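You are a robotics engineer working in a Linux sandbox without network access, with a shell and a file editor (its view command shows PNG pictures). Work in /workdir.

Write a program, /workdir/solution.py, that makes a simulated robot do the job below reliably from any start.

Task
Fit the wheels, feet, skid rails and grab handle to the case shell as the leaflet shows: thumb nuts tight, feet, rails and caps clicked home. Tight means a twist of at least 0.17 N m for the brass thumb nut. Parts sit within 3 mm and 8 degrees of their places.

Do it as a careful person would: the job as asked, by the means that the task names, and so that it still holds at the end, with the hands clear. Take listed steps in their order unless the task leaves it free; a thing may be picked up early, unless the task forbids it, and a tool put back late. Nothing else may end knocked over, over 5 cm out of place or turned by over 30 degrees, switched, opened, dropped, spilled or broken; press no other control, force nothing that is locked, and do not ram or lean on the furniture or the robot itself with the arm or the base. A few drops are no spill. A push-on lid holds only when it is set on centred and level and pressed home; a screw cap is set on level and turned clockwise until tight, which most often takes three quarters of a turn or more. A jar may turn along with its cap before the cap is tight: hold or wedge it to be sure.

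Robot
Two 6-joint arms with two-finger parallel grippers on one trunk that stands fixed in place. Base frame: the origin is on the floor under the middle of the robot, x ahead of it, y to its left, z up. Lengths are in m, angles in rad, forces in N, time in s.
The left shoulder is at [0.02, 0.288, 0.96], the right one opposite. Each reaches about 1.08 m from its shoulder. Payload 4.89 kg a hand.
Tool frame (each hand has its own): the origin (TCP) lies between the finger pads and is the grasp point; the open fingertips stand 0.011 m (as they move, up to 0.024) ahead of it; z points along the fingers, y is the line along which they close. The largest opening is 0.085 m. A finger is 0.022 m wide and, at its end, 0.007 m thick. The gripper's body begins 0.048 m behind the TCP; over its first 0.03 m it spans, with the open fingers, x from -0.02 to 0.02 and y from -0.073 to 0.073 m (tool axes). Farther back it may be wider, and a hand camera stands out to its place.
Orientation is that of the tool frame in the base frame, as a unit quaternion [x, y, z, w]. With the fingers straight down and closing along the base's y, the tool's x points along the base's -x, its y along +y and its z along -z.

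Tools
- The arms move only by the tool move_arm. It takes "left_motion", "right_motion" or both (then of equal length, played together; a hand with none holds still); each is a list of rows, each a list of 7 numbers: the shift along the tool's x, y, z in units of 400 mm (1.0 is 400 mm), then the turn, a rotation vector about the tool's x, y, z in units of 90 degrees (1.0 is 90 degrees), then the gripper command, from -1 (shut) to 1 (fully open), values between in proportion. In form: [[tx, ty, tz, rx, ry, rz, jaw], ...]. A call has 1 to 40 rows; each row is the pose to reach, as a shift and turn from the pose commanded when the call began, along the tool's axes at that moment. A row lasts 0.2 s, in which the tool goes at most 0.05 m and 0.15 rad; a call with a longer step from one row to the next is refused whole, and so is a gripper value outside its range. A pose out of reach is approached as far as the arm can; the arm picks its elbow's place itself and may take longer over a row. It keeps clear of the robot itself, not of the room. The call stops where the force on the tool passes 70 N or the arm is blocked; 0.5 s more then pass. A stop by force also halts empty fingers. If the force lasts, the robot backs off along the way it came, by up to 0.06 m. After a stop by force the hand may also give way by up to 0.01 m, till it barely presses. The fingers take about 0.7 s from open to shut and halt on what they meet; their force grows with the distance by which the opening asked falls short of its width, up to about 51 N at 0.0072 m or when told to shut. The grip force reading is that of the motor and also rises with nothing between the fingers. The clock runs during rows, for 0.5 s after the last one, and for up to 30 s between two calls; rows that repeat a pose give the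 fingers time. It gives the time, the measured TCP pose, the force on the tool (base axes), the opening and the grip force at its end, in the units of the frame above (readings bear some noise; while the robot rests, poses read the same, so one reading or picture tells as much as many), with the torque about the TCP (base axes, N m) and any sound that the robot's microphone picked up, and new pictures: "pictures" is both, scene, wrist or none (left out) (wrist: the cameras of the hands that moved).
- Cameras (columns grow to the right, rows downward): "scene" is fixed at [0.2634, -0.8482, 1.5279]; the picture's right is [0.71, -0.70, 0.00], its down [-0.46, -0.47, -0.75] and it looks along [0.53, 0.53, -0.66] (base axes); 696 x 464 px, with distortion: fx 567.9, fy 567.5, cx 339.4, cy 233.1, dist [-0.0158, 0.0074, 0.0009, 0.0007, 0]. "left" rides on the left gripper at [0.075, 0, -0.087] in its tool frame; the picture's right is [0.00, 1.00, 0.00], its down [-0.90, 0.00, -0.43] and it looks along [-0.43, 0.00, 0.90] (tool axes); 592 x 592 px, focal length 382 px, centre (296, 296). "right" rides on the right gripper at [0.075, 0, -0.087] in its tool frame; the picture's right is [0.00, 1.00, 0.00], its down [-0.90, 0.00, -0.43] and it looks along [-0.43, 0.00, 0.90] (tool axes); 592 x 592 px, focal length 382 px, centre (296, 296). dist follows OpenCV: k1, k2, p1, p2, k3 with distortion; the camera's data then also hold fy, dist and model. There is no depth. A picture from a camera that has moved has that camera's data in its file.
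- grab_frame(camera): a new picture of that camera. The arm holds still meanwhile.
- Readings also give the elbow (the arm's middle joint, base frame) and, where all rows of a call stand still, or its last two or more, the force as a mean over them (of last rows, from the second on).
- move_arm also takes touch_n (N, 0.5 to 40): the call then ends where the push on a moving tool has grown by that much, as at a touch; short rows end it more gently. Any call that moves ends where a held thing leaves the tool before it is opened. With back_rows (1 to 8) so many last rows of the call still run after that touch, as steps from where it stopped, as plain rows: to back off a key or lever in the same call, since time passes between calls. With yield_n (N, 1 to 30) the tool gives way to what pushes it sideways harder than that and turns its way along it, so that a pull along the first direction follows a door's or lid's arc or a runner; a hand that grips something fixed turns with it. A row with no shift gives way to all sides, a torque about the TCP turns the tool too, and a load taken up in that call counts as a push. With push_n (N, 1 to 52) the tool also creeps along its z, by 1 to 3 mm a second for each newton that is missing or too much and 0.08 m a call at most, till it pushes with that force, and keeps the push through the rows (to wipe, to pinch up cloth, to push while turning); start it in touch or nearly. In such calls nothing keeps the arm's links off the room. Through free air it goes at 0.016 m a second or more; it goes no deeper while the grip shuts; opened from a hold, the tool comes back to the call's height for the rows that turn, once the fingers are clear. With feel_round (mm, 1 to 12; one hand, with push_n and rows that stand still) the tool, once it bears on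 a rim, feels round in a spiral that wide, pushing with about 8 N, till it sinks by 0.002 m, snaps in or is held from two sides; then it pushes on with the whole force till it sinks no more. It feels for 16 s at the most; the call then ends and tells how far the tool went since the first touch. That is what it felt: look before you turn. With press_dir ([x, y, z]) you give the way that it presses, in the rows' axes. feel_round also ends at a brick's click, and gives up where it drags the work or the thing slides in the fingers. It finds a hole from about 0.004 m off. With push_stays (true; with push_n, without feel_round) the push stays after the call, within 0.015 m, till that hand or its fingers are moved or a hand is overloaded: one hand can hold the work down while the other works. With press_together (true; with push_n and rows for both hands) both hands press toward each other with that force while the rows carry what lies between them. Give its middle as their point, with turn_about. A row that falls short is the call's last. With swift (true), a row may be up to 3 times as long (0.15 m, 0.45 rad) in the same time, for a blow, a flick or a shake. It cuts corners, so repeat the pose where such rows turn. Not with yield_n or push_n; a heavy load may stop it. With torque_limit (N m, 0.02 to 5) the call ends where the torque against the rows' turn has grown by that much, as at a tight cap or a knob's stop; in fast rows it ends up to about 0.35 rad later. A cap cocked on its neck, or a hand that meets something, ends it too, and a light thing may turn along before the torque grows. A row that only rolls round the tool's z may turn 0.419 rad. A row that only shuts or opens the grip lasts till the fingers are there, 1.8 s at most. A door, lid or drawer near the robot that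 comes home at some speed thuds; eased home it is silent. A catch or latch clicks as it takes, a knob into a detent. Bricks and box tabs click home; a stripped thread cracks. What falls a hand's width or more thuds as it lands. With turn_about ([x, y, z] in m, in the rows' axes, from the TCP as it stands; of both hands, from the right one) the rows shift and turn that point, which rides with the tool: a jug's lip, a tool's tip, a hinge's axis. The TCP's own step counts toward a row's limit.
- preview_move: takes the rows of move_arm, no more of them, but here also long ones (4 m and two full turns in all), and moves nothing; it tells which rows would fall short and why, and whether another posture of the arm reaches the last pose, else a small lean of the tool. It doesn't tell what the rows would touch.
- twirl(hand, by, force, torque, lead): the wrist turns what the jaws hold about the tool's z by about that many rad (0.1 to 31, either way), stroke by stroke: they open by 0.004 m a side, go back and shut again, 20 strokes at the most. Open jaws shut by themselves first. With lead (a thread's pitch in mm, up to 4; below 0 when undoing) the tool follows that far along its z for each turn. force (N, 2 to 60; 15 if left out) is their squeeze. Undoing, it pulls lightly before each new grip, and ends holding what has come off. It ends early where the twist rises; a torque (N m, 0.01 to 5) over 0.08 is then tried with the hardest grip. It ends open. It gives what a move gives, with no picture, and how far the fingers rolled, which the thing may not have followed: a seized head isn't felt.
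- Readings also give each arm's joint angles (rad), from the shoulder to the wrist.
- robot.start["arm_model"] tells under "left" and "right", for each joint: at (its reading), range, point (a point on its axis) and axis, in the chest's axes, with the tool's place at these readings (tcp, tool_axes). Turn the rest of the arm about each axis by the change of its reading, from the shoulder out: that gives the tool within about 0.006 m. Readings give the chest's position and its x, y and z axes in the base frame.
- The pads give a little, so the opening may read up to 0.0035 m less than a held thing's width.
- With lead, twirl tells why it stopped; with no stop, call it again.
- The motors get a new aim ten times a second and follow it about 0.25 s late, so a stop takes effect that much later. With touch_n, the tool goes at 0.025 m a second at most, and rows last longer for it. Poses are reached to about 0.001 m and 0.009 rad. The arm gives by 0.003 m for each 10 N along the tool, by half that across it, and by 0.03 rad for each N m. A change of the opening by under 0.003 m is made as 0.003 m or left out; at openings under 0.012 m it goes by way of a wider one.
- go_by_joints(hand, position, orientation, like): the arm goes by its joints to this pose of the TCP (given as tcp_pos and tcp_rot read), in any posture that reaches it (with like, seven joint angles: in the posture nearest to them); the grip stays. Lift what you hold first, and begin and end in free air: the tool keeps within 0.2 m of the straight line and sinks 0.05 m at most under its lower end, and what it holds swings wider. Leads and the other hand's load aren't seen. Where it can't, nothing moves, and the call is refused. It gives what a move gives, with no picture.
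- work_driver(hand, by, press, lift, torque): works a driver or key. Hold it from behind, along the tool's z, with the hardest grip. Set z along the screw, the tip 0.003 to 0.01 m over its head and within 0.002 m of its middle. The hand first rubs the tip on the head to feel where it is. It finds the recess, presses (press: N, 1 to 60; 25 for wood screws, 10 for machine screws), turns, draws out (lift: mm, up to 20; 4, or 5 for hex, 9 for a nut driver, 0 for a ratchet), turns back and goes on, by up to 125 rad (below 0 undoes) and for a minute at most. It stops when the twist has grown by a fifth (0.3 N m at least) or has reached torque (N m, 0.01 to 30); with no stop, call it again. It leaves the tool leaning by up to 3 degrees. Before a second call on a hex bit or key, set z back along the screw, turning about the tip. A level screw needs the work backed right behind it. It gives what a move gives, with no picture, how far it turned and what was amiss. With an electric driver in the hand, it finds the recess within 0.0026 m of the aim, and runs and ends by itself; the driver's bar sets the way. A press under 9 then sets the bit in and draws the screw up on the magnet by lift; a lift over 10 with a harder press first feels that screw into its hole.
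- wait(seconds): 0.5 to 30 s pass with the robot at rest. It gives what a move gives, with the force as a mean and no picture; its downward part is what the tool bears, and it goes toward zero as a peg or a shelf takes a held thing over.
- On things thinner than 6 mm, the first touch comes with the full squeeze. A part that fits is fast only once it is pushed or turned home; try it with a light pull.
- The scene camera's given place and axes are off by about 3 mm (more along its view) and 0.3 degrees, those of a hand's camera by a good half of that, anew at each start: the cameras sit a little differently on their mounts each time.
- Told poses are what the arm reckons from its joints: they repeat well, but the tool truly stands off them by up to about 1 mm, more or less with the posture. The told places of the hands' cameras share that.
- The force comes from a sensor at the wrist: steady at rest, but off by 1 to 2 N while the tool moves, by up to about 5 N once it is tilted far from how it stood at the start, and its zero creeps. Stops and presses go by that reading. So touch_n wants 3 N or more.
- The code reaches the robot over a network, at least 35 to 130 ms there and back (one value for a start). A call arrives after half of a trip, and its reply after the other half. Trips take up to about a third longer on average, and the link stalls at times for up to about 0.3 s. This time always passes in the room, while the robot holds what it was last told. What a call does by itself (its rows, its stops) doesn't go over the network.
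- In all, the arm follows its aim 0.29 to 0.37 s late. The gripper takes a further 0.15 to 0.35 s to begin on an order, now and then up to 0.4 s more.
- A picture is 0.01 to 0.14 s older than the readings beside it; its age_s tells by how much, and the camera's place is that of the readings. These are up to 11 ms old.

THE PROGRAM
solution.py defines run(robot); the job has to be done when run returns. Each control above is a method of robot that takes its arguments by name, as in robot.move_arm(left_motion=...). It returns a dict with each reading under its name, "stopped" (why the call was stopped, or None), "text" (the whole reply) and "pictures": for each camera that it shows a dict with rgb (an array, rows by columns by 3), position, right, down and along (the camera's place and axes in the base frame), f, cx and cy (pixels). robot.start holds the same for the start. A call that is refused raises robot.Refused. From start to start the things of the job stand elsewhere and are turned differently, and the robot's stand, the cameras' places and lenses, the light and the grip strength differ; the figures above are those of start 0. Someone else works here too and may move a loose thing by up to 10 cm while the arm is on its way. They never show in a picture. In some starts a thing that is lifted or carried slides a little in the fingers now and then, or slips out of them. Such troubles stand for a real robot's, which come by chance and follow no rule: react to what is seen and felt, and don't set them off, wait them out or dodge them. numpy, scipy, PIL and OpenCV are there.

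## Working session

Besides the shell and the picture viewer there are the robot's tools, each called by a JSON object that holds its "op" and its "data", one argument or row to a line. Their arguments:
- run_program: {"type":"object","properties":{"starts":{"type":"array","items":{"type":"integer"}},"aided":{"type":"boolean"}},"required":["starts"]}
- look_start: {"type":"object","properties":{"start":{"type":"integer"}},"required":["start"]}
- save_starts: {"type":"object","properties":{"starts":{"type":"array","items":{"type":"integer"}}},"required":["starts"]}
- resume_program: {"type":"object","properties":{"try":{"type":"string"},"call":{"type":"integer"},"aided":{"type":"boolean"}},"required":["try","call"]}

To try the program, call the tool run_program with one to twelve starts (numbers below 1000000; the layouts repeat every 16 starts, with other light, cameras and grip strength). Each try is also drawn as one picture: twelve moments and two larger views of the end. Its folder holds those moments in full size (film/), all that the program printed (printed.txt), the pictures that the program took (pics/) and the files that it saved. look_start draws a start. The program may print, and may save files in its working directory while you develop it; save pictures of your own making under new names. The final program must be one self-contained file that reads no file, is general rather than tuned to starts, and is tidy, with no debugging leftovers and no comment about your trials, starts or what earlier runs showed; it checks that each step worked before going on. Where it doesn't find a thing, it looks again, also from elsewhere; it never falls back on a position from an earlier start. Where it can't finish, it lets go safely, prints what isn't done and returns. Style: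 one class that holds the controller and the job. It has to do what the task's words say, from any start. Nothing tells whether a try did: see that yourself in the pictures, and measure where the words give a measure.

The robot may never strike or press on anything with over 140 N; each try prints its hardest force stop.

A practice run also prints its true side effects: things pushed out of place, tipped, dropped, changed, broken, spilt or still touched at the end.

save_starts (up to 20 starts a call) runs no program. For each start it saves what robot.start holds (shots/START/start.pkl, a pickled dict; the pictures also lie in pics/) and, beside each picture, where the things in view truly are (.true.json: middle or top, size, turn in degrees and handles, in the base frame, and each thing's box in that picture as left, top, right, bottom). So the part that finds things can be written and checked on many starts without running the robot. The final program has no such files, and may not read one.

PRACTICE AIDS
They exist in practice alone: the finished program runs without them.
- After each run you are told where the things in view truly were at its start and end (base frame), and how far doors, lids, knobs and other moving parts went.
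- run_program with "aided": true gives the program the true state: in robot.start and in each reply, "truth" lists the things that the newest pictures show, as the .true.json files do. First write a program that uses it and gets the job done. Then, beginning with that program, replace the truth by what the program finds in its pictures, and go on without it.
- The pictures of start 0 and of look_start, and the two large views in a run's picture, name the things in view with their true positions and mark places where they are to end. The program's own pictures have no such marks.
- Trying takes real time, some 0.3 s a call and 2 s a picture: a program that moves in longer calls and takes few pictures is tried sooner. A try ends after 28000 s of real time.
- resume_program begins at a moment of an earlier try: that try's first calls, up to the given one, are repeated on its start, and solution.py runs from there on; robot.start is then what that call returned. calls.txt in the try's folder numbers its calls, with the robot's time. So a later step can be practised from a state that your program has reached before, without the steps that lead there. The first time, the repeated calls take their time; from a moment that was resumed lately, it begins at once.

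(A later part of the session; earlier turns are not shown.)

```bash
cd /workdir && cat src/f_job.py
```

```text
# ---------------------------------------------------------------- the controller and the job

PATIENCE = 24
ON_TABLE = np.array([1, 1, 0, 0, 0, 0.5])
PARKED = {'left': upright_tool((0.45, 0.55, 1.05)), 'right': upright_tool((0.45, -0.55, 1.05))}
LOOKOUTS = {'right': [(0.69, -0.08, -45, 0), (0.76, -0.08, 40, 10), (0.69, -0.33, 45, 0), (0.8, -0.33, -35, 12),
                      (0.69, -0.6, -45, 0), (0.78, -0.6, 35, 10)],
            'left': [(0.69, 0.16, -45, 0), (0.78, 0.1, 40, 12), (0.69, 0.42, 45, 0), (0.79, 0.38, -35, 12)]}


class CaseFitter:
    class Setback(Exception):
        """A step didn't go as planned."""

    def __init__(self, robot):
        self.robot = robot
        self.tool, self.opening, self.jaw = {}, {}, dict.fromkeys(HANDS, 1.0)
        self.mount_error = dict.fromkeys(HANDS, np.eye(4))
        self.gain, self.calibrated, self.in_doubt = {}, False, True
        self.surveys = self.clicks = self.wall = 0
        self.shell = self.held = self.table = self.leaflet = self.berth = None
        self.loose, self.racks, self.fitted = [], [], []
        self.note(robot.start)

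    # ------------------------------------------------------------ moving

    def note(self, reply):
        self.reply = reply
        self.clicks += any(text.startswith('heard') and ('snap' in text or 'click' in text)
                           for text in reply['text'].splitlines())
        for hand in HANDS:
            self.tool[hand] = frame(reply[hand + '_tcp_pos'], Rotation.from_quat(reply[hand + '_tcp_rot']).as_matrix())
            self.opening[hand] = reply[hand + '_opening']
        return reply

    def follow(self, hand, poses, pictures='none', **options):
        """Moves the tool through poses. Gives the reason if it is stopped on the way."""
        poses = list(poses)
        while poses:
            back, previous, rows = inverse(self.tool[hand]), self.tool[hand], []
            while poses and len(rows) < 40 and np.linalg.norm(turn_vector((back @ previous)[:3, :3])) < 1.5:
                previous, *further = line(previous, poses[0])
                if not further:
                    poses.pop(0)
                step = back @ previous
                rows.append([*step[:3, 3] / 0.4, *turn_vector(step[:3, :3]) / (math.pi / 2), self.jaw[hand]])
            self.note(self.robot.move_arm(**{hand + '_motion': np.array(rows).tolist()},
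                                          pictures='none' if poses else pictures, **options))
            if 'left the tool' in (self.reply['stopped'] or ''):
                raise self.Setback(f'a part slipped from the {hand} hand')
            if self.reply['stopped']:
                return self.reply['stopped']
        return None

    def move(self, hand, poses, **options):
        """Moves through free air."""
        reason = self.follow(hand, poses, **options)
        if reason:
            raise self.Setback(f'the {hand} hand was stopped: {reason}')

    def set_opening(self, hand, opening):
        """Sets the opening that the next rows ask for."""
        self.jaw[hand] = min(2 * opening / FULL_OPENING - 1, 1.0)

    def open_to(self, hand, opening):
        self.set_opening(hand, opening)
        self.follow(hand, [self.tool[hand]])

    def rise(self, hand, height):
        self.move(hand, [within_reach(hand, pose)
                         for pose in line(self.tool[hand], shifted(self.tool[hand], EZ * height), 12 * MM)])

    def route(self, hand, goal):
        """A way up, across and down to a tool pose, as low as the things on the table allow."""
        heights = np.maximum(grown(self.heights(), 8), TABLE + 60 * MM) + 14 * MM
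        heights[:, :self.wall] = 2
        points = np.vstack([*hand_points(self.opening[hand]), *hand_points((self.jaw[hand] + 1) / 2 * FULL_OPENING)])[::3]
        if self.held:
            points = np.vstack([points, apply(self.held.hold, self.held.sort.body.points[::5])])
        for height in max(self.tool[hand][2, 3], goal[2, 3]) + np.arange(15) * 0.02:
            up, down = ([within_reach(hand, pose) for pose in line(end, shifted(end, EZ * (height - end[2, 3])), 0.03)]
                        for end in (self.tool[hand], goal))
            first, last = arm_posture(hand, np.array([up[-1], down[-1]]))[0]
            count = 3 * math.ceil(max(np.linalg.norm(up[-1][:3, 3] - down[-1][:3, 3]) / 0.04,
                                      np.abs(last - first).max() / 0.11, 0.5))
            across = [tool_pose(hand, joints) for joints in np.linspace(first, last, count + 1)]
            where = placed_points(hand, np.array(across), points)
            if (where[..., 2] > heights[cells(where)]).all():
                return up + [up[-1]] + across[3::3] + down[::-1] + [goal]
        raise self.Setback(f'no free way for the {hand} hand')

    def way_to(self, hand, goal):
        """Sends the other hand aside and gives this hand's route."""
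        other = HANDS[hand == 'left']
        if np.linalg.norm(self.tool[other][:3, 3] - PARKED[other][:3, 3]) > 0.02:
            self.move(other, self.route(other, PARKED[other]))
        return self.route(hand, goal)

    def look(self, hand, poses=()):
        """Moves through the poses, comes to rest and gives the hand camera's view."""
        poses = list(poses) or [self.tool[hand]]
        self.move(hand, poses + poses[-1:] * 2, pictures='wrist')
        picture = self.reply['pictures'][hand]
        view = Record(hand=hand, pose=camera_pose(picture) @ self.mount_error[hand], f=picture['f'],
                      centre=np.array([picture['cx'], picture['cy']]) - 0.5, rgb=picture['rgb'],
                      image=GAMMA[picture['rgb']], tool=self.tool[hand],
                      gripper=gripper_body(max(round(self.opening[hand] / MM), 0)))
        if self.gain:
            self.label(view)
        return view

    def look_at(self, hand, point, near, distance, sight=-EZ):
        """Looks at a point as nearly along a line of sight as the arm can, in a posture like that of a tool pose, and
        from farther off only if it has to."""
        attitudes = np.array([upright_tool((0, 0, 0), *angles) for angles in lattice((-180, -45), (165, 45), 15) * DEGREE])
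        slants = np.arccos(np.minimum(sight @ attitudes[:, :3, :3] @ CLEAR_SIGHT, 1))
        maps = self.room(self.heights() + 10 * MM)
        for further in np.arange(5) * 0.07:
            options = shifted(attitudes, point - attitudes[:, :3, :3] @ ((distance + further) * CLEAR_SIGHT + CAMERA))
            change = np.abs(arm_posture(hand, options)[0] - arm_posture(hand, near)[0]).sum(1)
            costs = np.where(reachable(hand, options), 2 * slants + 0.3 * change, np.inf)
            costs += crowding(hand, options, hand_points(FULL_OPENING), maps)
            if np.isfinite(costs.min()):
                return self.look(hand, self.way_to(hand, options[costs.argmin()]))
        raise self.Setback('no place to look from')

    # ------------------------------------------------------------ what is where

    def things(self):
        """Every known thing that isn't held, the fitted ones at their seats."""
        assembly = [self.shell, *self.fitted] if self.shell else []
        for part in assembly[1:]:
            part.pose = self.shell.pose @ part.seat
        return [thing for thing in [*assembly, *self.racks, *self.loose] if thing is not self.held]

    def heights(self, without=()):
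        """The map of how high things stand."""
        if self.shell is None:
            return np.full(MAP_SHAPE, TABLE + 0.15, np.float32)
        heights = TABLE + self.leaflet
        for thing in self.things():
            if not any(thing is other for other in without):
                stamp(heights, thing.sort.body, thing.pose)
        return heights

    def room(self, heights):
        """The map of heights with the wall beside the table, widened by each margin."""
        heights = np.where(np.arange(MAP_SHAPE[1]) < self.wall + 10, np.float32(2), heights)
        return [grown(heights, reach) for reach, _ in MARGINS]

    def screens(self, thing):
        """The bodies that may hide a thing."""
        screens = [(other.sort.body, other.pose, 0.4 * MM) for other in self.things() if other is not thing]
        if self.held and self.held is not thing:
            screens.append((self.held.sort.body, self.tool[self.held.hand] @ self.held.hold, MM))
        return screens

    def label(self, view):
        view.labels = colour_labels(view.rgb, self.gain[view.hand])
        view.tones = view.rgb[..., 1] * self.gain[view.hand][1]
        view.labels[grown(silhouette(view, view.gripper, view.tool), 4) > 0] = UNSEEN

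    def balance(self, views):
        """Takes each camera's colour cast from the table."""
        for hand in HANDS:
            colours = np.vstack([from_above(view, view.rgb[:340], TABLE)[150:330:3, 150:720:3].reshape(-1, 3)
                                 for view in views if view.hand == hand]).astype(float)
            plain = colours[(colours.min(1) > 60) & (colours.min(1) > 0.6 * colours.max(1))]
            self.gain[hand] = (TABLE_COLOUR / np.median(plain, axis=0)).astype(np.float32)
        for view in views:
            self.label(view)

    def map_room(self, views):
        """Finds the table's top, the heights of the leaflet on it, and how far the arm may swing past its right end."""
        every = range(BLUE, WOOD + 1)
        self.table = largest_patch(grown((colour_share(views, (BLUE, TEAL), every, TABLE) > 0.6).astype(np.uint8), -2))
        paper = largest_patch((colour_share(views, (WHITE, GREY), every, TABLE) > 0.6) & (grown(self.table, -6) > 0))
        self.wall = max(int(self.table.any(0).argmax() - 0.12 / CELL), 1)
        behind = np.maximum.accumulate(paper, axis=0)
        self.leaflet = grown(np.minimum(np.cumsum(behind, axis=0) * 2.5 * CELL, 0.3).astype(np.float32), 2)

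    def measure(self, views, thing, *searches, enough=1, **options):
        """Fits a thing in the views that show most of it, with one search after the other, each a doubt and a spread
        in pixels. Gives its pose and how well it matches."""
        body, screens = thing.sort.body, self.screens(thing)
        shown = [len(visible_edges(view, body, thing.pose, screens)) for view in views]
        views = [views[k] for k in np.argsort(shown)[::-1][:3] if shown[k] >= max(8, 0.3 * max(shown))]
        best, best_match = thing.pose, 0
        for doubt, spread in searches if views else ():
            pose, edges = fit_pose(views, body, thing.pose, doubt, screens, spread=spread, **options)
            match = (edges + colour_match(views, thing.sort, pose, screens)) / 2
            if match > best_match + 0.025:
                best, best_match = pose, match
                self.last_fit = (views, body, pose, screens, edges, 2 * match - edges)  # DEV
            if match > enough:
                break
        return best, best_match

    def guesses(self, views, sort, resting, area, rise=0):
        """Things of one sort that the views may show resting in one way, each fitted and rated."""
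        for guess in likely_poses(views, sort, resting, area):
            middle = apply(guess, sort.body.middle)
            same_both_ways = sort is not SHELL and abs(resting[2, 2]) > 0.999
            for angle in range(0, 180, 45) if sort is WHEEL else (0,) if same_both_ways else (0, 180):
                thing = Record(sort=sort, pose=turned(guess, EZ * angle * DEGREE, middle))
                spread = 3 + (70 + 30 * rise) * sort.body.radius
                thing.pose, thing.match = self.measure(views, thing, ((10, 10, rise, 0, 0, 5), spread),
                                                       ((10, 10, rise, 0, 0, 10), spread + 10), enough=0.75)
                yield thing

    def find(self, views, sorts, area):
        """The missing things of some sorts that the views show within an area, resting as they came."""
        candidates = []
        for sort in sorted(sorts, key=lambda sort: -sort.body.radius):
            for thing in list(self.guesses(self.unexplained(views, sort) if self.shell else views, sort, sort.comes, area)):
                candidates.append(thing)
                if thing.match > 0.7:
                    area = area & ~grown(footprint(sort.body, thing.pose), 2)
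        found, taken = [], np.zeros(MAP_SHAPE, np.uint8)
        for thing in sorted(candidates, key=lambda candidate: -candidate.match):
            own = footprint(thing.sort.body, thing.pose)
            wanted = self.missing(thing.sort) > sum(other.sort is thing.sort for other in found)
            if thing.match > 0.55 and wanted and taken[own > 0].mean() < 0.25:
                found.append(thing)
                taken |= own
        self.candidates = candidates  # DEV
        return found

    def missing(self, sort):
        return sort.count - sum(part.sort is sort for part in self.loose + self.fitted)

    def still_there(self, views, thing):
        pose, thing.match = self.measure(views, thing, (3 * ON_TABLE, 6))
        if thing.match > 0.58:
            thing.pose = pose
        return thing.match > 0.58

    def find_shell(self, views):
        """Finds the shell; later on, wherever it may have been moved to with what is fitted to it."""
        if self.shell is None:
            shells = self.find(views, [SHELL], self.table)
            if not shells:
                raise self.Setback('the shell is not to be seen')
            self.shell, = shells
            return
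        shell, last, fits = self.shell, self.shell.pose, []
        for start in [last, *likely_poses(views, SHELL, SHELL.comes, self.table)]:
            shell.pose = start @ HALF_TURN[int(start[:3, 0] @ last[:3, 0] < 0)]
            for search in (10 * ON_TABLE, 16), (2 * ON_TABLE, 5):
                shell.pose, match = self.measure(views, shell, search)
            fits.append((shell.pose, match))
        self.dev('shell fits', [(round(m, 2), ((p - last)[:2, 3] * 1000).round(1)) for p, m in fits])  # DEV
        shell.pose, shell.match = max(fits, key=lambda fit: fit[1])
        if shell.match < 0.6:
            shell.pose = last
            raise self.Setback('the shell is not to be seen')

    def unexplained(self, views, sort, margin=25):
        """The views without the known things that share a part's colours, and without the room beyond a margin of so
        many cells round the table."""
        area, rest_of_views = grown(self.table & (self.leaflet == 0), margin), []
        for view in views:
            shown = in_picture(view, area) | silhouette(view, SHELL.body, self.shell.pose)
            labels = np.where(shown | (view.labels == BLUE), view.labels, UNSEEN).astype(np.uint8)
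            for thing in self.things():
                if {*sort.colours} & {*thing.sort.colours}:
                    explained = np.isin(labels, thing.sort.colours)
                    labels[(grown(silhouette(view, thing.sort.body, thing.pose), 2) > 0) & explained] = UNSEEN
            rest_of_views.append(Record(**{**vars(view), 'labels': labels}))
        return rest_of_views

    def strays(self, views, sort):
        """The middles of patches in a part's colour that no known thing explains, the largest first."""
        views = self.unexplained(views, sort, -2)
        ground = np.minimum(self.heights([*self.loose, *self.fitted]), TABLE + SHELL_TOP * MM)
        patches = []
        for height in TABLE + np.array([8, 22, 48, 66, 88]) * MM:
            share = colour_share(views, sort.colours, (BLUE, WOOD, TEAL), height)
            zone = self.table & (self.leaflet == 0) & (height > ground) & (height < ground + 55 * MM)
            _, _, sizes, middles = cv2.connectedComponentsWithStats(grown((share > 0.55) & zone, -1))
            patches += [(size[-1], np.r_[middle[::-1] * CELL + MAP_CORNER, height])
                        for size, middle in zip(sizes[1:], middles[1:])]
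        points = []
        self.patches = []  # DEV
        for _, point in sorted(patches, key=lambda patch: -patch[0]):
            if all(np.linalg.norm((point - other)[:2]) > max(sort.body.radius, 25 * MM) for other in points):
                points.append(point)
                self.patches.append((_, point))  # DEV
        return points

    def identify(self, sort, point):
        """Looks at a place from several sides. Gives the part of this sort that lies there in any way, or None."""
        hand = nearest_hand(point)
        self.set_opening(hand, FULL_OPENING)
        views = [self.look_at(hand, point, self.tool[hand], 0.17 + 1.3 * sort.body.radius, sight) for sight in SIGHTS]
        return self.recognise(self.unexplained(views, sort), sort, point)

    def refined(self, views, sort, pose):
        """Things fitted from a rough pose: in any attitude and, if that is nearly a way of resting, in that way."""
        free = Record(sort=sort, pose=pose, bonus=-0.05)
        free.pose, free.match = self.measure(views, free, ((2, 2, 2, 3, 3, 3), 5), ((5, 5, 5, 10, 10, 10), 12),
                                             ((8, 8, 10, 20, 20, 20), 25))
        ups = [symmetry[:3, :3] @ resting[2, :3] for resting in sort.rests for symmetry in sort.spins]
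        up = free.pose[:3, :3] @ max(ups, key=lambda way: way @ free.pose[2, :3])
        if up[2] < math.cos(10 * DEGREE):
            return [free]
        level = Record(sort=sort, pose=turned(free.pose, swing(up, EZ), apply(free.pose, sort.body.middle)), bonus=0)
        level.pose, level.match = self.measure(views, level, ((2, 2, 2, 0, 0, 1), 4))
        return [free, level]

    def recognise(self, views, sort, point):
        """The part of a sort that the views show near a point, at rest or leaning on something, or None."""
        area = np.zeros(MAP_SHAPE, np.uint8)
        area[cells(point)] = 1
        area = grown(area, round((25 * MM + sort.body.radius / 2) / CELL))
        ground = self.heights()
        levels = np.unique(np.round(np.percentile(ground[area > 0] - TABLE, (15, 50, 85), method='lower'), 2))
        at_rest = [thing for resting in sort.rests for level in levels
                   for thing in self.guesses(views, sort, shifted(resting, EZ * level), area, 4)]
        poses = [thing.pose for thing in sorted(at_rest, key=lambda thing: -thing.match)[:6]]
        guesses = [thing for pose in poses + tumbled_poses(views, sort, point) for thing in self.refined(views, sort, pose)]
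        for _ in range(2):
            first = max(guesses, key=lambda thing: thing.match).pose
            for vector in [np.zeros(3), *(axis * k * math.pi / 2 for axis in first[:3, :2].T for k in (1, 2, 3))]:
                guesses += self.refined(views, sort, turned(first, vector, apply(first, sort.body.middle)))
        bounds = grown(ground, 1), grown(ground, -2)
        for thing in guesses:
            points = apply(thing.pose, np.vstack([sort.body.points, sort.body.vertices]))
            afloat, sunk = ((points[:, 2] - heights[cells(points)]).min() / MM for heights in bounds)
            thing.rating = (thing.match + thing.bonus - 0.03 * np.clip(max(afloat, -sunk) - 1.2, 0, 4)
                            + 0.02 * same_way_up(sort, sort.comes, thing.pose)
                            - (0.3 * mistoned(views, thing.pose) if sort is RAIL else 0))
        best, *rivals = sorted(guesses, key=lambda thing: -thing.rating)
        for rival in rivals:
            if rival.rating > best.rating - 0.1 and not same_way_up(sort, rival.pose, best.pose):
                screens = self.screens(rival)
                holds, gains = (thing.rating + 0.25 * telling_edges(views, sort.body, thing.pose, other.pose, screens)
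                                for thing, other in ((best, rival), (rival, best)))
                self.dev('  duel', best.pose[2, :3].round(1), (holds - best.rating) * 4, rival.pose[2, :3].round(1), (gains - rival.rating) * 4)  # DEV
                best = rival if gains > holds else best
        self.dev('identify', sort.name, point, f'=> {best.match:.2f}/{best.rating:.2f}', best.pose[2, :3].round(2), '|', *[f'{t.match:.2f}/{t.rating:.2f}{t.pose[2, :3].round(1)}' for t in sorted(guesses, key=lambda t: -t.rating) if not same_way_up(sort, t.pose, best.pose)][:2])  # DEV
        self.last_fit = (views, sort.body, best.pose, self.screens(best), best.match, best.rating); self.dev_fit('identified', best, best.pose, 0)  # DEV
        return best if best.match > 0.6 else None

    def search(self, views):
        """Finds missing parts wherever and however they lie."""
        for sort in sorted(STEPS, key=lambda sort: -sort.body.radius):
            points = self.strays(views, sort) if self.missing(sort) else []
            points = [point for point in points if stretch(nearest_hand(point), point) < 1.15][:self.missing(sort) + 2]
            for point in points:
                part = self.identify(sort, point) if self.missing(sort) else None
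                if part and all(np.linalg.norm(apply(part.pose, sort.body.middle) - apply(other.pose, sort.body.middle))
                                > 12 * MM for other in self.things() if other.sort is sort):
                    self.loose.append(part)

    def calibrate(self, views):
        """Finds how each camera sits on its mount, so that all views agree on where the things are."""
        things = [self.shell, *self.loose]
        told = [view.pose for view in views]
        doubt = np.r_[np.tile(np.repeat([2 * MM, 0.2 * DEGREE], 3), 2),
                      np.tile(np.repeat([0.25 * MM, 0.04 * DEGREE], 3), len(views)), np.ones(3 * len(things))]
        errors, first_thing = np.zeros(len(doubt)), 12 + 6 * len(views)
        for spread in (5, 4, 3, 2, 1.5, 1.5):
            normal, pull = np.diag(doubt ** -2.0), -errors / doubt ** 2
            for v, view in enumerate(views):
                camera = twist_map(view.pose[:3, :3], view.pose[:3, 3])
                for t, thing in enumerate(things):
                    index = visible_edges(view, thing.sort.body, thing.pose, self.screens(thing))
                    rows, offsets, _ = edge_equations(view, thing.sort.body, thing.pose, index, spread)
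                    own = twist_map(np.eye(3), thing.pose[:3, 3])[:, [0, 1, 5]]
                    rows = rows @ np.c_[-camera, -camera, own] * (1 if thing is self.shell else 0.5)
                    where = np.r_[6 * HANDS.index(view.hand) + np.arange(6), 12 + 6 * v + np.arange(6),
                                  first_thing + 3 * t + np.arange(3)]
                    normal[np.ix_(where, where)] += rows.T @ rows
                    pull[where] += rows.T @ offsets * (1 if thing is self.shell else 0.5)
            normal[first_thing + 2::3, first_thing + 2::3] += np.eye(len(things)) * 400
            step = np.linalg.solve(normal, pull)
            errors[:first_thing] += step[:first_thing]
            for thing, (x, y, yaw) in zip(things, step[first_thing:].reshape(-1, 3)):
                thing.pose = shifted(turned(thing.pose, EZ * yaw, thing.pose[:3, 3]), (x, y, 0))
            mounts = [frame(error[:3], turn(error[3:])) for error in errors[:first_thing].reshape(-1, 6)]
            self.mount_error = dict(zip(HANDS, mounts))
            for view, pose, own_error in zip(views, told, mounts[2:]):
                view.pose = pose @ self.mount_error[view.hand] @ own_error
        self.calibrated = True
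        self.dev('mount', errors[:12] * 1000, 'per view', errors[12:first_thing].reshape(-1, 6).std(0) * 1000)  # DEV

    def survey(self):
        """Looks over the whole table, from slightly other places each time, and takes stock."""
        views, aside = [], 30 * MM * math.sin(2.4 * self.surveys)
        for hand, lookouts in LOOKOUTS.items():
            self.set_opening(hand, FULL_OPENING)
            for x, y, yaw, lean in lookouts:
                tool = upright_tool((x, y + aside, 1.05), yaw * DEGREE + 10 * aside, lean * DEGREE)
                views.append(self.look(hand, self.way_to(hand, tool)))
        self.surveys += 1
        if not self.gain:
            self.balance(views)
        self.map_room(views)
        self.racks = find_racks(views, self.table & (self.leaflet == 0))
        self.find_shell(views)
        if not self.calibrated:
            self.loose = self.find(views, STEPS, self.table & (self.leaflet == 0))
            self.calibrate(views)
        self.loose = [part for part in self.loose if self.still_there(views, part)]
        self.dev('missing', [(sort.name, self.missing(sort)) for sort in STEPS if self.missing(sort)])  # DEV
        self.search(views)
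        self.dev_things()  # DEV
```

```bash
cd /workdir && sed -n 1,290p src/g_job.py
```

```text
    # ------------------------------------------------------------ taking and setting down

    def plan(self, part, start, targets, seating=False, grips=None):
        """The cheapest hand and hold for moving a part from a pose to one of some others; its cost is infinite if
        there is none."""
        sort, best, spins = part.sort, Record(cost=np.inf), np.array(part.sort.spins)
        at_target = self.room(self.heights([part, *self.fitted] if part is self.shell else [part]))
        own = self.heights() if part is self.shell else np.zeros(MAP_SHAPE, np.float32)
        stamp(own, sort.body, start)
        at_start = [np.maximum(heights, own) for heights in at_target]
        drop = EZ * (sort.drop * MM if seating else 0 if part is self.shell else LEAST_DROP)
        targets = np.vstack([shifted(target, drop) @ spins for target in targets])
        for pinch in sort.grips[:1 if seating else None] if grips is None else grips:
            ends = [Record(poses=start @ spins, points=hand_points(pinch.width + 2 * TAKE_GAP, pinch.width),
                           maps=at_start, limits={'skew': 0.5}),
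                    Record(poses=targets, points=releasing_points(pinch.width),
                           maps=at_target, limits={'dip': 0.4} if seating else {})]
            for hand in HANDS:
                cost, picks = best_hold(hand, pinch, ends, best.cost)
                if picks:
                    best = Record(cost=cost, part=part, hand=hand, pinch=pinch, start=picks[0][0],
                                  take=picks[0][1], target=shifted(picks[1][0], -drop))
        return best

    def plan_seating(self, part, start):
        return self.plan(part, start, [self.shell.pose @ seat for seat in self.free_seats(part.sort)], True)

    def free_seats(self, sort):
        return [seat for seat in sort.seats if not any(
            part.sort is sort and np.linalg.norm((part.seat - seat)[:3, 3]) < 10 * MM for part in self.fitted)]

    def places(self, part, resting, hands, keep_out=0):
        """Spot by spot, the best first, the poses in which a part could rest free on the table in one way."""
        free = self.table & (self.heights([part]) < TABLE + MM) & (keep_out == 0)
        space = cv2.distanceTransform(free, cv2.DIST_L2, 5) * CELL
        spots = np.argwhere(space[::8, ::8] > 30 * MM) * 8 * CELL + MAP_CORNER
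        costs = (10 * sum(np.maximum(stretch(hand, spots) - 0.78, 0) for hand in hands)
                 + 15 * np.maximum(80 * MM + part.sort.body.radius / 2 - space[cells(spots)], 0)
                 + np.linalg.norm(spots - part.pose[:2, 3], axis=1))
        for _ in range(min(8, len(spots))):
            spot = spots[costs.argmin()]
            costs[np.linalg.norm(spots - spot, axis=1) < 60 * MM] += 100
            poses = [pose for pose in yawed(part.sort, resting, spot)
                     if space[cells(apply(pose, part.sort.body.vertices))].min() > 14 * MM]
            if poses:
                yield poses

    def take(self, plan):
        """Looks at a part from close by and again just before the fingers reach it, grips it and measures how it sits
        in the fingers."""
        part, hand, width, body = plan.part, plan.hand, plan.pinch.width, plan.part.sort.body
        part.pose, views = plan.start, []
        self.set_opening(hand, width + 2 * TAKE_GAP)
        for sight in (-EZ, *SIGHTS[1:]):
            views.append(self.look_at(hand, apply(part.pose, body.middle), plan.take, 0.17 + 0.8 * body.radius, sight))
            pose, match = self.measure(views, part, (3 * ON_TABLE, 8), (10 * ON_TABLE, 25))
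            self.dev_fit('seen', part, pose, match)  # DEV
            if match > 0.55:
                break
        else:
            raise self.Setback(f'the {part.sort.name} is not where it was')
        grasp = pose @ inverse(part.pose) @ plan.take
        part.pose = pose
        view = self.look(hand, self.way_to(hand, shifted(grasp, EZ * 30 * MM)))
        pose, match = self.measure([view], part, (ON_TABLE, 6))
        self.dev_fit('near', part, pose, match)  # DEV
        if part is not self.shell and match < 0.4:
            raise self.Setback(f'the {part.sort.name} has moved')
        if self.follow(hand, line(self.tool[hand], grasp, 4 * MM), touch_n=6):
            raise self.Setback(f'the fingers met something beside the {part.sort.name}')
        self.set_opening(hand, 0)
        view = self.look(hand)
        pose, match = self.measure([view], part, ((0.7, 2, 0.4, 0.5, 0.5, 2), 8), ((4, 4, 1, 1, 1, 4), 25),
                                   axes=level_axes(grasp))
        self.dev_fit('gripped', part, pose, match)  # DEV
        if not plan.pinch.least < self.opening[hand] < width + 4 * MM:
            raise self.Setback(f'the fingers missed the {part.sort.name}')
        if part is self.shell or match < 0.5:
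            pose = part.pose
        part.pose, part.hand, part.width, part.hold = pose, hand, width, inverse(view.tool) @ pose
        self.held, self.loose = part, [other for other in self.loose if other is not part]

    def holds(self):
        return self.held is not None and self.opening[self.held.hand] > 3 * MM

    def check_hold(self, view):
        """Measures anew how the held part sits in the fingers."""
        part = self.held
        if not self.holds():
            raise self.Setback(f'the {part.sort.name} is no longer in the fingers')
        part.pose = view.tool @ part.hold
        pose, match = self.measure([view], part, ((0.4, 0.4, 0.3, 0.4, 0.6, 0.4), 4), ((1, 0.5, 4, 0.5, 2, 0.5), 12),
                                   ((3, 0.5, 6, 0.5, 5, 0.5), 30), axes=level_axes(view.tool),
                                   centre=apply(view.tool, EZ * 15 * MM))
        self.dev_fit('in hand', part, pose, match)  # DEV
        part.hold = inverse(view.tool) @ pose

    def track_shell(self, view, focus):
        """Measures the shell anew, most exactly at a point given in its frame. Tells whether the view shows it."""
        shell = self.shell
        pose, match = self.measure([view], shell, (2 * ON_TABLE, 6), (10 * ON_TABLE, 30))
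        self.dev_fit('shell', shell, pose, match)  # DEV
        if match > 0.68:
            pose = fit_pose([view], SHELL.body, pose, (1, 1, 1, 0.1, 0.1, 0.3), self.screens(shell), spread=2.5)[0]
            level = spin(heading(pose))
            shell.pose = shifted(level, (*(apply(pose, focus) - apply(level, focus))[:2], TABLE))
        return match > 0.68

    def check_shell(self, view, focus=(0, 0, 0)):
        """Measures the shell in a view or, if that shows too little of it, in a look from above."""
        if not self.track_shell(view, focus):
            middle = apply(self.shell.pose, np.array(focus) * 0.7)
            if not self.track_shell(self.look_at(view.hand, middle, view.tool, 0.33), focus):
                raise self.Setback('the shell is not where it was')
            self.move(view.hand, self.way_to(view.hand, view.tool))

    def over(self, seat, height, offset=(0, 0)):
        """The tool pose that holds the part some mm over its seat."""
        return shifted(self.shell.pose @ seat, np.array([*offset, height]) * MM) @ inverse(self.held.hold)

    def feel_down(self, goal, force=6):
        hand = self.held.hand
        return self.follow(hand, line(self.tool[hand], goal, 3 * MM), touch_n=force)

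    def insert(self, seat):
        """Lets the held part down onto its seat, trying round about where it stays on top of a peg."""
        hand, sort = self.held.hand, self.held.sort
        mouth = seat[:3, 3] + EZ * sort.entry * MM
        view = self.look(hand, self.way_to(hand, within_reach(hand, self.over(seat, sort.entry + 40))))
        self.check_hold(view)
        self.check_shell(view, mouth)
        for offset in SEARCH:
            self.feel_down(self.over(seat, sort.entry + 9, offset))
            view = self.look(hand)
            self.check_hold(view)
            self.track_shell(view, mouth)
            for height in (4.5, 2):
                self.feel_down(self.over(seat, sort.entry + height, offset))
            self.dev('off', self.misfit(seat) * 1000)  # DEV
            self.feel_down(self.over(seat, sort.drop or -2, offset))
            self.dev('down', sort.name, self.reply['stopped'], self.misfit(seat) * 1000)  # DEV
            if self.misfit(seat)[2] < sort.slack * MM:
                return
        raise self.Setback(f'the {sort.name} does not go on')

    def misfit(self, seat):
        """Where the held part is, seen from its seat."""
        return (self.tool[self.held.hand] @ self.held.hold)[:3, 3] - (self.shell.pose @ seat)[:3, 3]

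    def let_go(self, part):
        """Opens the fingers a little and lifts them clear."""
        self.held = None
        self.open_to(part.hand, part.width + 2 * RELEASE_GAP)
        self.rise(part.hand, 60 * MM)

    def set_down(self, pose):
        """Sets the held part down on the table, or lets it go just above it if the fingers would touch first."""
        part = self.held
        above = within_reach(part.hand, shifted(pose, EZ * 30 * MM) @ inverse(part.hold))
        self.check_hold(self.look(part.hand, self.way_to(part.hand, above)))
        tool = pose @ inverse(part.hold)
        lift = max(TABLE + MM - apply(tool, np.vstack(hand_points(part.width)))[:, 2].min(), -1.5 * MM)
        self.feel_down(shifted(tool, EZ * (lift + 6 * MM)))
        self.feel_down(shifted(tool, EZ * lift), 3)
        self.dev('set down', part.sort.name, pose[:3, 3], pose[2, :3], lift * 1000, ((self.tool[part.hand] @ part.hold)[2, 3] - pose[2, 3]) * 1000)  # DEV
        self.let_go(part)
        found = self.identify(part.sort, apply(pose, part.sort.body.middle))
        if not found:
            raise self.Setback(f'the {part.sort.name} is not where it was set down')
        self.loose.append(found)

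    def put_away(self):
        """Sets the held part down wherever there is room."""
        part, lift = self.held, EZ * (LEAST_DROP + 3 * MM)
        pinch = Record(holds=inverse(part.hold)[None], costs=np.zeros(1))
        end = Record(points=releasing_points(part.width), maps=self.room(self.heights()), limits={'skew': 0.15})
        for resting in part.sort.stages + part.sort.rests[1:]:
            for poses in self.places(part, resting, [part.hand]):
                end.poses = shifted(np.vstack([pose @ np.array(part.sort.spins) for pose in poses]), lift)
                picks = best_hold(part.hand, pinch, [end])[1]
                if picks:
                    return self.set_down(shifted(picks[0][0], -lift))
        raise self.Setback(f'no room for the {part.sort.name}')

    def shift(self, plans):
        """Carries out the first of some plans that can be carried out. Tells whether there was one."""
        plan = next((plan for plan in plans if np.isfinite(plan.cost)), None)
        if plan:
            self.dev('shift', plan.part.sort.name, plan.hand, plan.cost, 'from', plan.start[2, :3], 'to', plan.target[2, :3], 'tilt', math.degrees(math.acos(min(-plan.take[2, 2], 1))))  # DEV
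            self.take(plan)
            self.set_down(plan.target)
        return plan is not None

    def leads_on(self, part, pose):
        """Whether a part that was set down in this pose could be seated next, or righted by a further stage."""
        sort = part.sort
        if same_way_up(sort, sort.comes, pose):
            return np.isfinite(self.plan_seating(part, pose).cost)
        if not same_way_up(sort, nearest_rest(sort, pose), pose):
            return True
        return any(np.isfinite(self.plan(part, pose, yawed(sort, stage, pose[:2, 3])).cost)
                   for stage in stages_to(sort, pose)[:-1])

    def staging_plans(self, part):
        """Plans that set a part down where a hand can take it on toward its seat, as far righted as can be."""
        seat = self.shell.pose @ self.free_seats(part.sort)[0]
        for stage in stages_to(part.sort, part.pose):
            upright = same_way_up(part.sort, stage, part.sort.comes)
            hands = {nearest_hand(pose[:3, 3]) for pose in (part.pose, seat if upright else part.pose)}
            for poses in self.places(part, stage, hands):
                if np.isfinite(self.plan(part, part.pose, poses).cost):
                    poses = [pose for pose in poses if self.leads_on(part, pose)]
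                    if poses:
                        yield self.plan(part, part.pose, poses)

    def moving_plans(self, part, keep_out=0):
        """Plans that move a part to a roomy place: with the same side up, or else gripped anyhow as it leans."""
        sort, hands = part.sort, [nearest_hand(part.pose[:3, 3])]
        resting = nearest_rest(sort, part.pose)
        for poses in self.places(part, resting, hands, keep_out):
            yield self.plan(part, part.pose, poses)
        if not same_way_up(sort, resting, part.pose):
            grips = rough_grips(sort.body, part.pose)
            for poses in self.places(part, rest(sort.body, part.pose[2, :3]), hands, keep_out):
                yield self.plan(part, part.pose, poses, grips=grips)

    def astray(self, part):
        """Whether a part leans on something or lies on the shell."""
        on_shell = footprint(SHELL.body, self.shell.pose)[cells(apply(part.pose, part.sort.body.middle))]
        return on_shell or not same_way_up(part.sort, nearest_rest(part.sort, part.pose), part.pose)

    def clearing_plans(self, part):
        """Plans that take a part off what it lies on, or move its neighbours away, but not from under it."""
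        if self.astray(part):
            yield from self.moving_plans(part)
        own = footprint(part.sort.body, part.pose)
        distances, top = cv2.distanceTransform(1 - own, cv2.DIST_L2, 5) * CELL, part.pose[2, 3]
        gaps = [distances[footprint(other.sort.body, other.pose) > 0].min() for other in self.loose]
        for gap, other in sorted(zip(gaps, self.loose), key=lambda pair: pair[0]):
            if other is not part and gap < 70 * MM and not (gap == 0 and self.astray(part) and other.pose[2, 3] < top):
                yield from self.moving_plans(other, distances < 90 * MM)

    # ------------------------------------------------------------ bringing the shell within reach

    def berths(self):
        """The places for the shell from which the arms can do the rest of the job, the best first, each with the
        parts that lie in the way there."""
        start = self.shell.pose
        steps = np.vstack([np.zeros(3), lattice((-22, -26, -18), (4, 22, 18), 2) * (0.01, 0.01, 5 * DEGREE)])
        goals = level_poses(start[:2, 3] + steps[:, :2], heading(start) + steps[:, 2])
        costs = 3 * np.linalg.norm(steps[:, :2], axis=1) + 0.6 * np.abs(steps[:, 2]) + 0.8 * steps.any(1)
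        corners = goals[:, None, :3, 3] + rectangle(-163, 163, -95, 95, 0) * MM @ goals[:, :3, :3].transpose(0, 2, 1)
        costs[(self.table[cells(corners)] == 0).any(1) & steps.any(1)] = np.inf
        for sort in (NUT, *STEPS[:3], *STEPS[5:]):
            parts = [part.pose[:3, 3] for part in self.loose if part.sort is sort]
            for seat in self.free_seats(sort):
                live = np.isfinite(costs)
                costs[live] += np.min([seat_effort(hand, goals[live], sort, seat)
                                       + 3 * (sum(stretch(hand, part) > 1 for part in parts) / max(len(parts), 1))
                                       for hand in HANDS], axis=0)
        live = np.isfinite(costs)
        steps, goals, costs = steps[live], goals[live], costs[live]
        shares = np.linspace(1 / 8, 1, 8)[:, None]
        ways = level_poses(start[:2, 3] + shares[..., None] * steps[:, :2], heading(start) + shares * steps[:, 2])
        margins = (8 * MM + 14 * MM * shares) * steps.any(1)
        obstacles = [np.argwhere((self.leaflet > 0)[::4, ::4] & (self.leaflet < 0.03)[::4, ::4]) * 4 * CELL + MAP_CORNER]
        obstacles += [outline(thing.sort.body, thing.pose) for thing in self.racks + self.loose]
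        hits = np.array([(shell_gaps(ways, points) < np.minimum(margins, shell_gaps(start, points) - MM)).any(0)
                         if len(points) else np.zeros(len(goals), bool) for points in obstacles])
        fixed = 1 + len(self.racks)
        costs += np.where(hits[:fixed].any(0), np.inf, 2 * hits[fixed:].sum(0))
        return [Record(pose=goals[k], cost=costs[k], moves=steps[k].any(),
                       blockers=[part for part, hit in zip(self.loose, hits[fixed:, k]) if hit])
                for k in np.argsort(costs)[:40] if np.isfinite(costs[k])]

    def slide_shell(self, plan):
        """Slides the shell by a fitted housing."""
        shell = self.shell
        self.take(plan)
        way = [pose @ inverse(shell.hold) for pose in line(shell.pose, plan.target, 6 * MM, 0.025)]
        self.follow(plan.hand, way, touch_n=15)
        self.dev('slid', self.reply['stopped'])  # DEV
        shell.pose = self.tool[plan.hand] @ shell.hold
        shell.pose = level_poses(shell.pose[:2, 3], heading(shell.pose))
        self.let_go(shell)
        self.check_shell(self.look_at(plan.hand, apply(shell.pose, SHELL.body.middle), self.tool[plan.hand], 0.33))

    def bring_shell(self):
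        """Takes one step toward having the shell within reach: clears a part out of its way or slides it."""
```

```bash
cd /workdir && sed -n 290,530p src/g_job.py
```

```text
        """Takes one step toward having the shell within reach: clears a part out of its way or slides it."""
        grips = [pinch for pinch in SHELL.grips
                 if any(np.linalg.norm(pinch.point - part.seat[:3, 3]) < 30 * MM for part in self.fitted)]
        for berth in self.berths():
            self.dev('berth', berth.pose[:2, 3], math.degrees(heading(berth.pose)), berth.cost, [part.sort.name for part in berth.blockers])  # DEV
            if not berth.moves:
                self.berth = self.shell.pose
                return
            plan = self.plan(self.shell, self.shell.pose, [berth.pose], grips=grips)
            if np.isfinite(plan.cost):
                if not berth.blockers:
                    return self.slide_shell(plan)
                swept = sum(footprint(SHELL.body, pose) for pose in line(self.shell.pose, berth.pose))
                if any(self.shift(self.moving_plans(part, keep_out=grown(swept, 20))) for part in berth.blockers):
                    return
        raise self.Setback('no place for the shell')

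    def shell_in_reach(self):
        corners = SHELL.body.vertices
        return self.berth is not None and np.abs(apply(self.berth, corners) - apply(self.shell.pose, corners)).max() < 0.01

    # ------------------------------------------------------------ making parts fast

    def roll(self, hand, angle, step, before=(0,), after=(), **options):
        """Rolls the tool round its z, with some mm along it before and after. Gives the reason if it is stopped."""
        count = max(math.ceil(abs(angle) / step), 1)
        rows = ([(depth, 0) for depth in before] + [(before[-1], angle * (k + 1) / count) for k in range(count)]
                + [(depth, angle) for depth in after])
        rows = [[0, 0, depth * MM / 0.4, 0, 0, turning / (math.pi / 2), self.jaw[hand]] for depth, turning in rows]
        return self.note(self.robot.move_arm(**{hand + '_motion': rows}, **options))['stopped']

    def screw_on(self, nut, free_turns):
        """Turns the nut between the fingers down till it is tight, briskly for so many turns. The open fingers go
        back high enough to clear the wheel."""
        hand, turns, snug = nut.hand, 0, False
        start, sweep = nut_stroke(hand, self.tool[hand][:2, 3], heading(self.shell.pose))
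        self.roll(hand, wrist_turn(hand, self.tool[hand], start), 0.4)
        while not (snug and self.tighten(nut)):
            if turns > 10:
                raise self.Setback('the thumb nut does not get tight')
            self.set_opening(hand, 0)
            step = 0.4 if turns + sweep / (2 * math.pi) < free_turns else 0.12
            snug = self.roll(hand, sweep - wrist_turn(hand, start, self.tool[hand]), step, (0, 0.5), torque_limit=0.14)
            angle = wrist_turn(hand, start, self.tool[hand])
            turns += angle / (2 * math.pi)
            self.dev('stroke', turns, free_turns, snug and snug[:60], self.reply[hand + '_wrist_force'], self.reply[hand + '_ft_torque'], self.opening[hand] * 1000)  # DEV
            if abs(self.opening[hand] - nut.width) > 3 * MM:
                raise self.Setback('the thumb nut is not in the fingers')
            self.set_opening(hand, nut.width + 2 * RELEASE_GAP)
            self.roll(hand, -angle, 0.4, (0, -7, -7), (-7,))
            self.move(hand, [start])
        nut.fast = True

    def tighten(self, nut):
        """Grips a nut and turns on in small steps. Tells whether the torque came up to that of a tight one."""
        hand = nut.hand
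        zero = self.reply[hand + '_ft_torque'][2]
        self.open_to(hand, 0)
        for _ in range(12):
            self.roll(hand, 0.06, 0.06)
            self.dev('   twist', self.reply[hand + '_ft_torque'][2], zero)  # DEV
            if self.reply[hand + '_ft_torque'][2] - zero > TIGHT:
                return True
        return False

    def press_on(self, part, point):
        """Presses straight down on a point of a part with the shut fingertips, ever harder, till it clicks. Gives how
        far the point then stands above its place."""
        top = apply(self.shell.pose @ part.seat, np.array(point) * MM)
        yaws, leans = lattice((-180, 0), (170, 20), 10).T * DEGREE
        tools = np.array([upright_tool(top, yaw, lean) @ frame((10 * MM * (lean > 0), 0, -fingertip(0)))
                          for yaw, lean in zip(yaws, leans)])
        maps = self.room(self.heights([part]))
        costs = np.array([effort(hand, tools) + crowding(hand, tools, hand_points(0), maps) + 6 * leans
                          + 0.03 * np.abs(arm_posture(hand, tools)[0] - arm_posture(hand, self.tool[hand])[0]).sum(1)
                          + 0.3 * (hand != part.hand) for hand in HANDS])
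        if not np.isfinite(costs).any():
            raise self.Setback(f'no room to press the {part.sort.name}')
        side, best = np.unravel_index(np.nanargmin(costs), costs.shape)
        hand, tool = HANDS[side], tools[best]
        self.set_opening(hand, 0)
        self.move(hand, self.way_to(hand, shifted(tool, EZ * 20 * MM)))
        zero = np.array(self.reply[hand + '_wrist_force'])
        self.follow(hand, line(self.tool[hand], shifted(tool, -EZ * 3 * MM), 3 * MM), touch_n=5)
        for _ in range(20):
            force = self.reply[hand + '_wrist_force'] - zero
            self.dev('   press', force, (self.tool[hand] - tool)[:3, 3] * 1000, self.clicks > part.clicks)  # DEV
            if force[2] > (10 if self.clicks > part.clicks else FIRM_PUSH):
                break
            step = np.r_[0.1 * force[:2], -min(2.5, 1 + 0.2 * (FIRM_PUSH - force[2]))] * MM
            self.move(hand, [shifted(self.tool[hand], step)])
        height = (self.tool[hand] - tool)[2, 3]
        self.rise(hand, 45 * MM)
        return height

    def press_home(self, part):
        for point in 2 * part.sort.clicks:
            height = self.press_on(part, point)
            self.dev('pressed', part.sort.name, self.clicks > part.clicks, height * 1000)  # DEV
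            if self.clicks > part.clicks:
                return
        if abs(height) > 1.5 * MM:
            raise self.Setback(f'the {part.sort.name} does not click home')
        print(f'The {part.sort.name} was pressed fully down, but no click was heard.')

    # ------------------------------------------------------------ the job

    def at_seat(self, sort, pose, seat):
        """Whether a part in this pose stands at a seat, made fast or not."""
        have, want = apply(inverse(self.shell.pose) @ pose, sort.body.vertices), apply(seat, sort.body.vertices)
        error = np.maximum(np.abs(have.min(0) - want.min(0)), np.abs(have.max(0) - want.max(0)))
        return error[:2].max() < 4 * MM and error[2] < max(sort.slack, 5) * MM

    def check_seated(self, part, view):
        """Looks whether a part stands at its seat, in doubt from more sides; if not, it no longer counts as fitted."""
        self.check_shell(view, part.seat[:3, 3])
        views, middle = [view], apply(self.shell.pose @ part.seat, part.sort.body.middle)
        for sight in (None, *SIGHTS[1:]):
            if sight is not None:
                views.append(self.look_at(part.hand, middle, self.tool[part.hand], 0.17 + part.sort.body.radius, sight))
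            pose, match = self.measure(views, part, ((1, 1, 1, 1, 1, 1), 5), ((1, 1, 6, 2, 2, 1), 20))
            self.dev_fit('fitted', part, pose, match)  # DEV
            if match > 0.5 and self.at_seat(part.sort, pose, part.seat):
                return
        self.fitted = [other for other in self.fitted if other is not part]
        raise self.Setback(f'the {part.sort.name} is not at its seat')

    def count_in(self, part, seat):
        """From here on the part is one with the shell."""
        part.seat, part.fast, self.held = seat, False, None
        self.loose = [other for other in self.loose if other is not part]
        self.fitted.append(part)

    def finish(self, part, view):
        """Checks a part that was let go on its seat, and makes it fast if it isn't yet."""
        hand = part.hand
        self.check_seated(part, view)
        if part.sort.clicks:
            self.press_home(part)
        elif part.sort is NUT and not part.fast:
            self.set_opening(hand, part.width + 2 * RELEASE_GAP)
            self.move(hand, self.way_to(hand, nut_stroke(hand, part.pose[:2, 3], heading(self.shell.pose))[0]))
            self.screw_on(part, 0)
            self.let_go(part)
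        part.fast = True
        self.dev_save(part.sort.name)  # DEV

    def fit(self, plan):
        """Takes a part to its seat and makes it fast."""
        part, seat = plan.part, inverse(self.shell.pose) @ plan.target
        self.dev('plan', part.sort.name, plan.hand, plan.cost, 'lean', math.degrees(math.acos(min(-plan.take[2, 2], 1))))  # DEV
        self.take(plan)
        part.clicks = self.clicks
        self.insert(seat)
        height = self.misfit(seat)[2]
        self.count_in(part, seat)
        if part.sort is NUT:
            self.screw_on(part, height / THREAD_PITCH - 1)
        self.let_go(part)
        self.finish(part, self.look(part.hand))

    def advance(self, sort):
        """Does the next thing that brings a part of this sort to its seat."""
        parts = [part for part in self.loose if part.sort is sort]
        for part in parts:
            for seat in self.free_seats(sort):
                if self.at_seat(sort, part.pose, seat):
                    part.hand, part.width, part.clicks = nearest_hand(part.pose[:3, 3]), sort.grips[0].width, self.clicks
                    self.count_in(part, seat)
        for part in self.fitted:
            if not part.fast:
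                middle = apply(self.shell.pose @ part.seat, sort.body.middle)
                return self.finish(part, self.look_at(part.hand, middle, self.tool[part.hand], 0.22))
        if not parts:
            raise self.Setback(f'no {sort.name} is to be seen')
        astray = [part for part in parts if self.astray(part)]
        if sort is HOUSING or self.shell_in_reach():
            plan = min((self.plan_seating(part, part.pose) for part in astray or parts), key=lambda plan: plan.cost)
            if np.isfinite(plan.cost):
                return self.fit(plan)
        if self.fitted and not astray and not self.shell_in_reach():
            return self.bring_shell()
        if not any(self.shift(plans(part)) for plans in (self.staging_plans, self.clearing_plans) for part in astray or parts):
            raise self.Setback(f'no way to bring the {sort.name} to its seat')

    def free_hands(self):
        """Puts down what is held, or opens the fingers where they hold nothing, and lifts the hands clear."""
        part = self.held
        if self.holds() and part is not self.shell:
            self.rise(part.hand, 40 * MM)
            self.put_away()
        self.held = None
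        for hand in HANDS:
            if self.tool[hand][2, 3] < TABLE + 0.18:
                if self.jaw[hand] == -1:
                    self.open_to(hand, self.opening[hand] + 2 * RELEASE_GAP)
                self.rise(hand, TABLE + 0.18 - self.tool[hand][2, 3])

    def undone(self, sort):
        return sort.count - sum(part.sort is sort and part.fast for part in self.fitted)

    def withdraw(self):
        """Leaves the hands empty and clear of the work, as far as that can be done."""
        for _ in range(3):
            try:
                self.free_hands()
                for hand in HANDS:
                    self.move(hand, self.route(hand, PARKED[hand]))
                return
            except (self.Setback, self.robot.Refused) as setback:
                print(f'Setback: {setback}')

    def do_step(self, sort):
        """Fits all parts of a sort, and tells whether it could. After a setback it frees the hands and takes stock."""
        for _ in range(PATIENCE):
            try:
                if self.in_doubt:
                    self.free_hands()
                    self.survey()
                    self.in_doubt = False
                    self.dev_save('survey')  # DEV
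                self.advance(sort)
            except (self.Setback, self.robot.Refused) as setback:
                print(f'Setback: {setback}')
                self.in_doubt = True
            if not self.undone(sort):
                return True
        return False

    def work(self):
        """Does the leaflet's steps in their order, as far as it gets."""
        for sort in STEPS:
            if self.undone(sort) and not self.do_step(sort):
                break
        self.withdraw()
        left = [f'{self.undone(sort)} x {sort.name}' for sort in STEPS if self.undone(sort)]
        print('Not fitted: ' + ', '.join(left) if left else 'All parts are fitted.')
```

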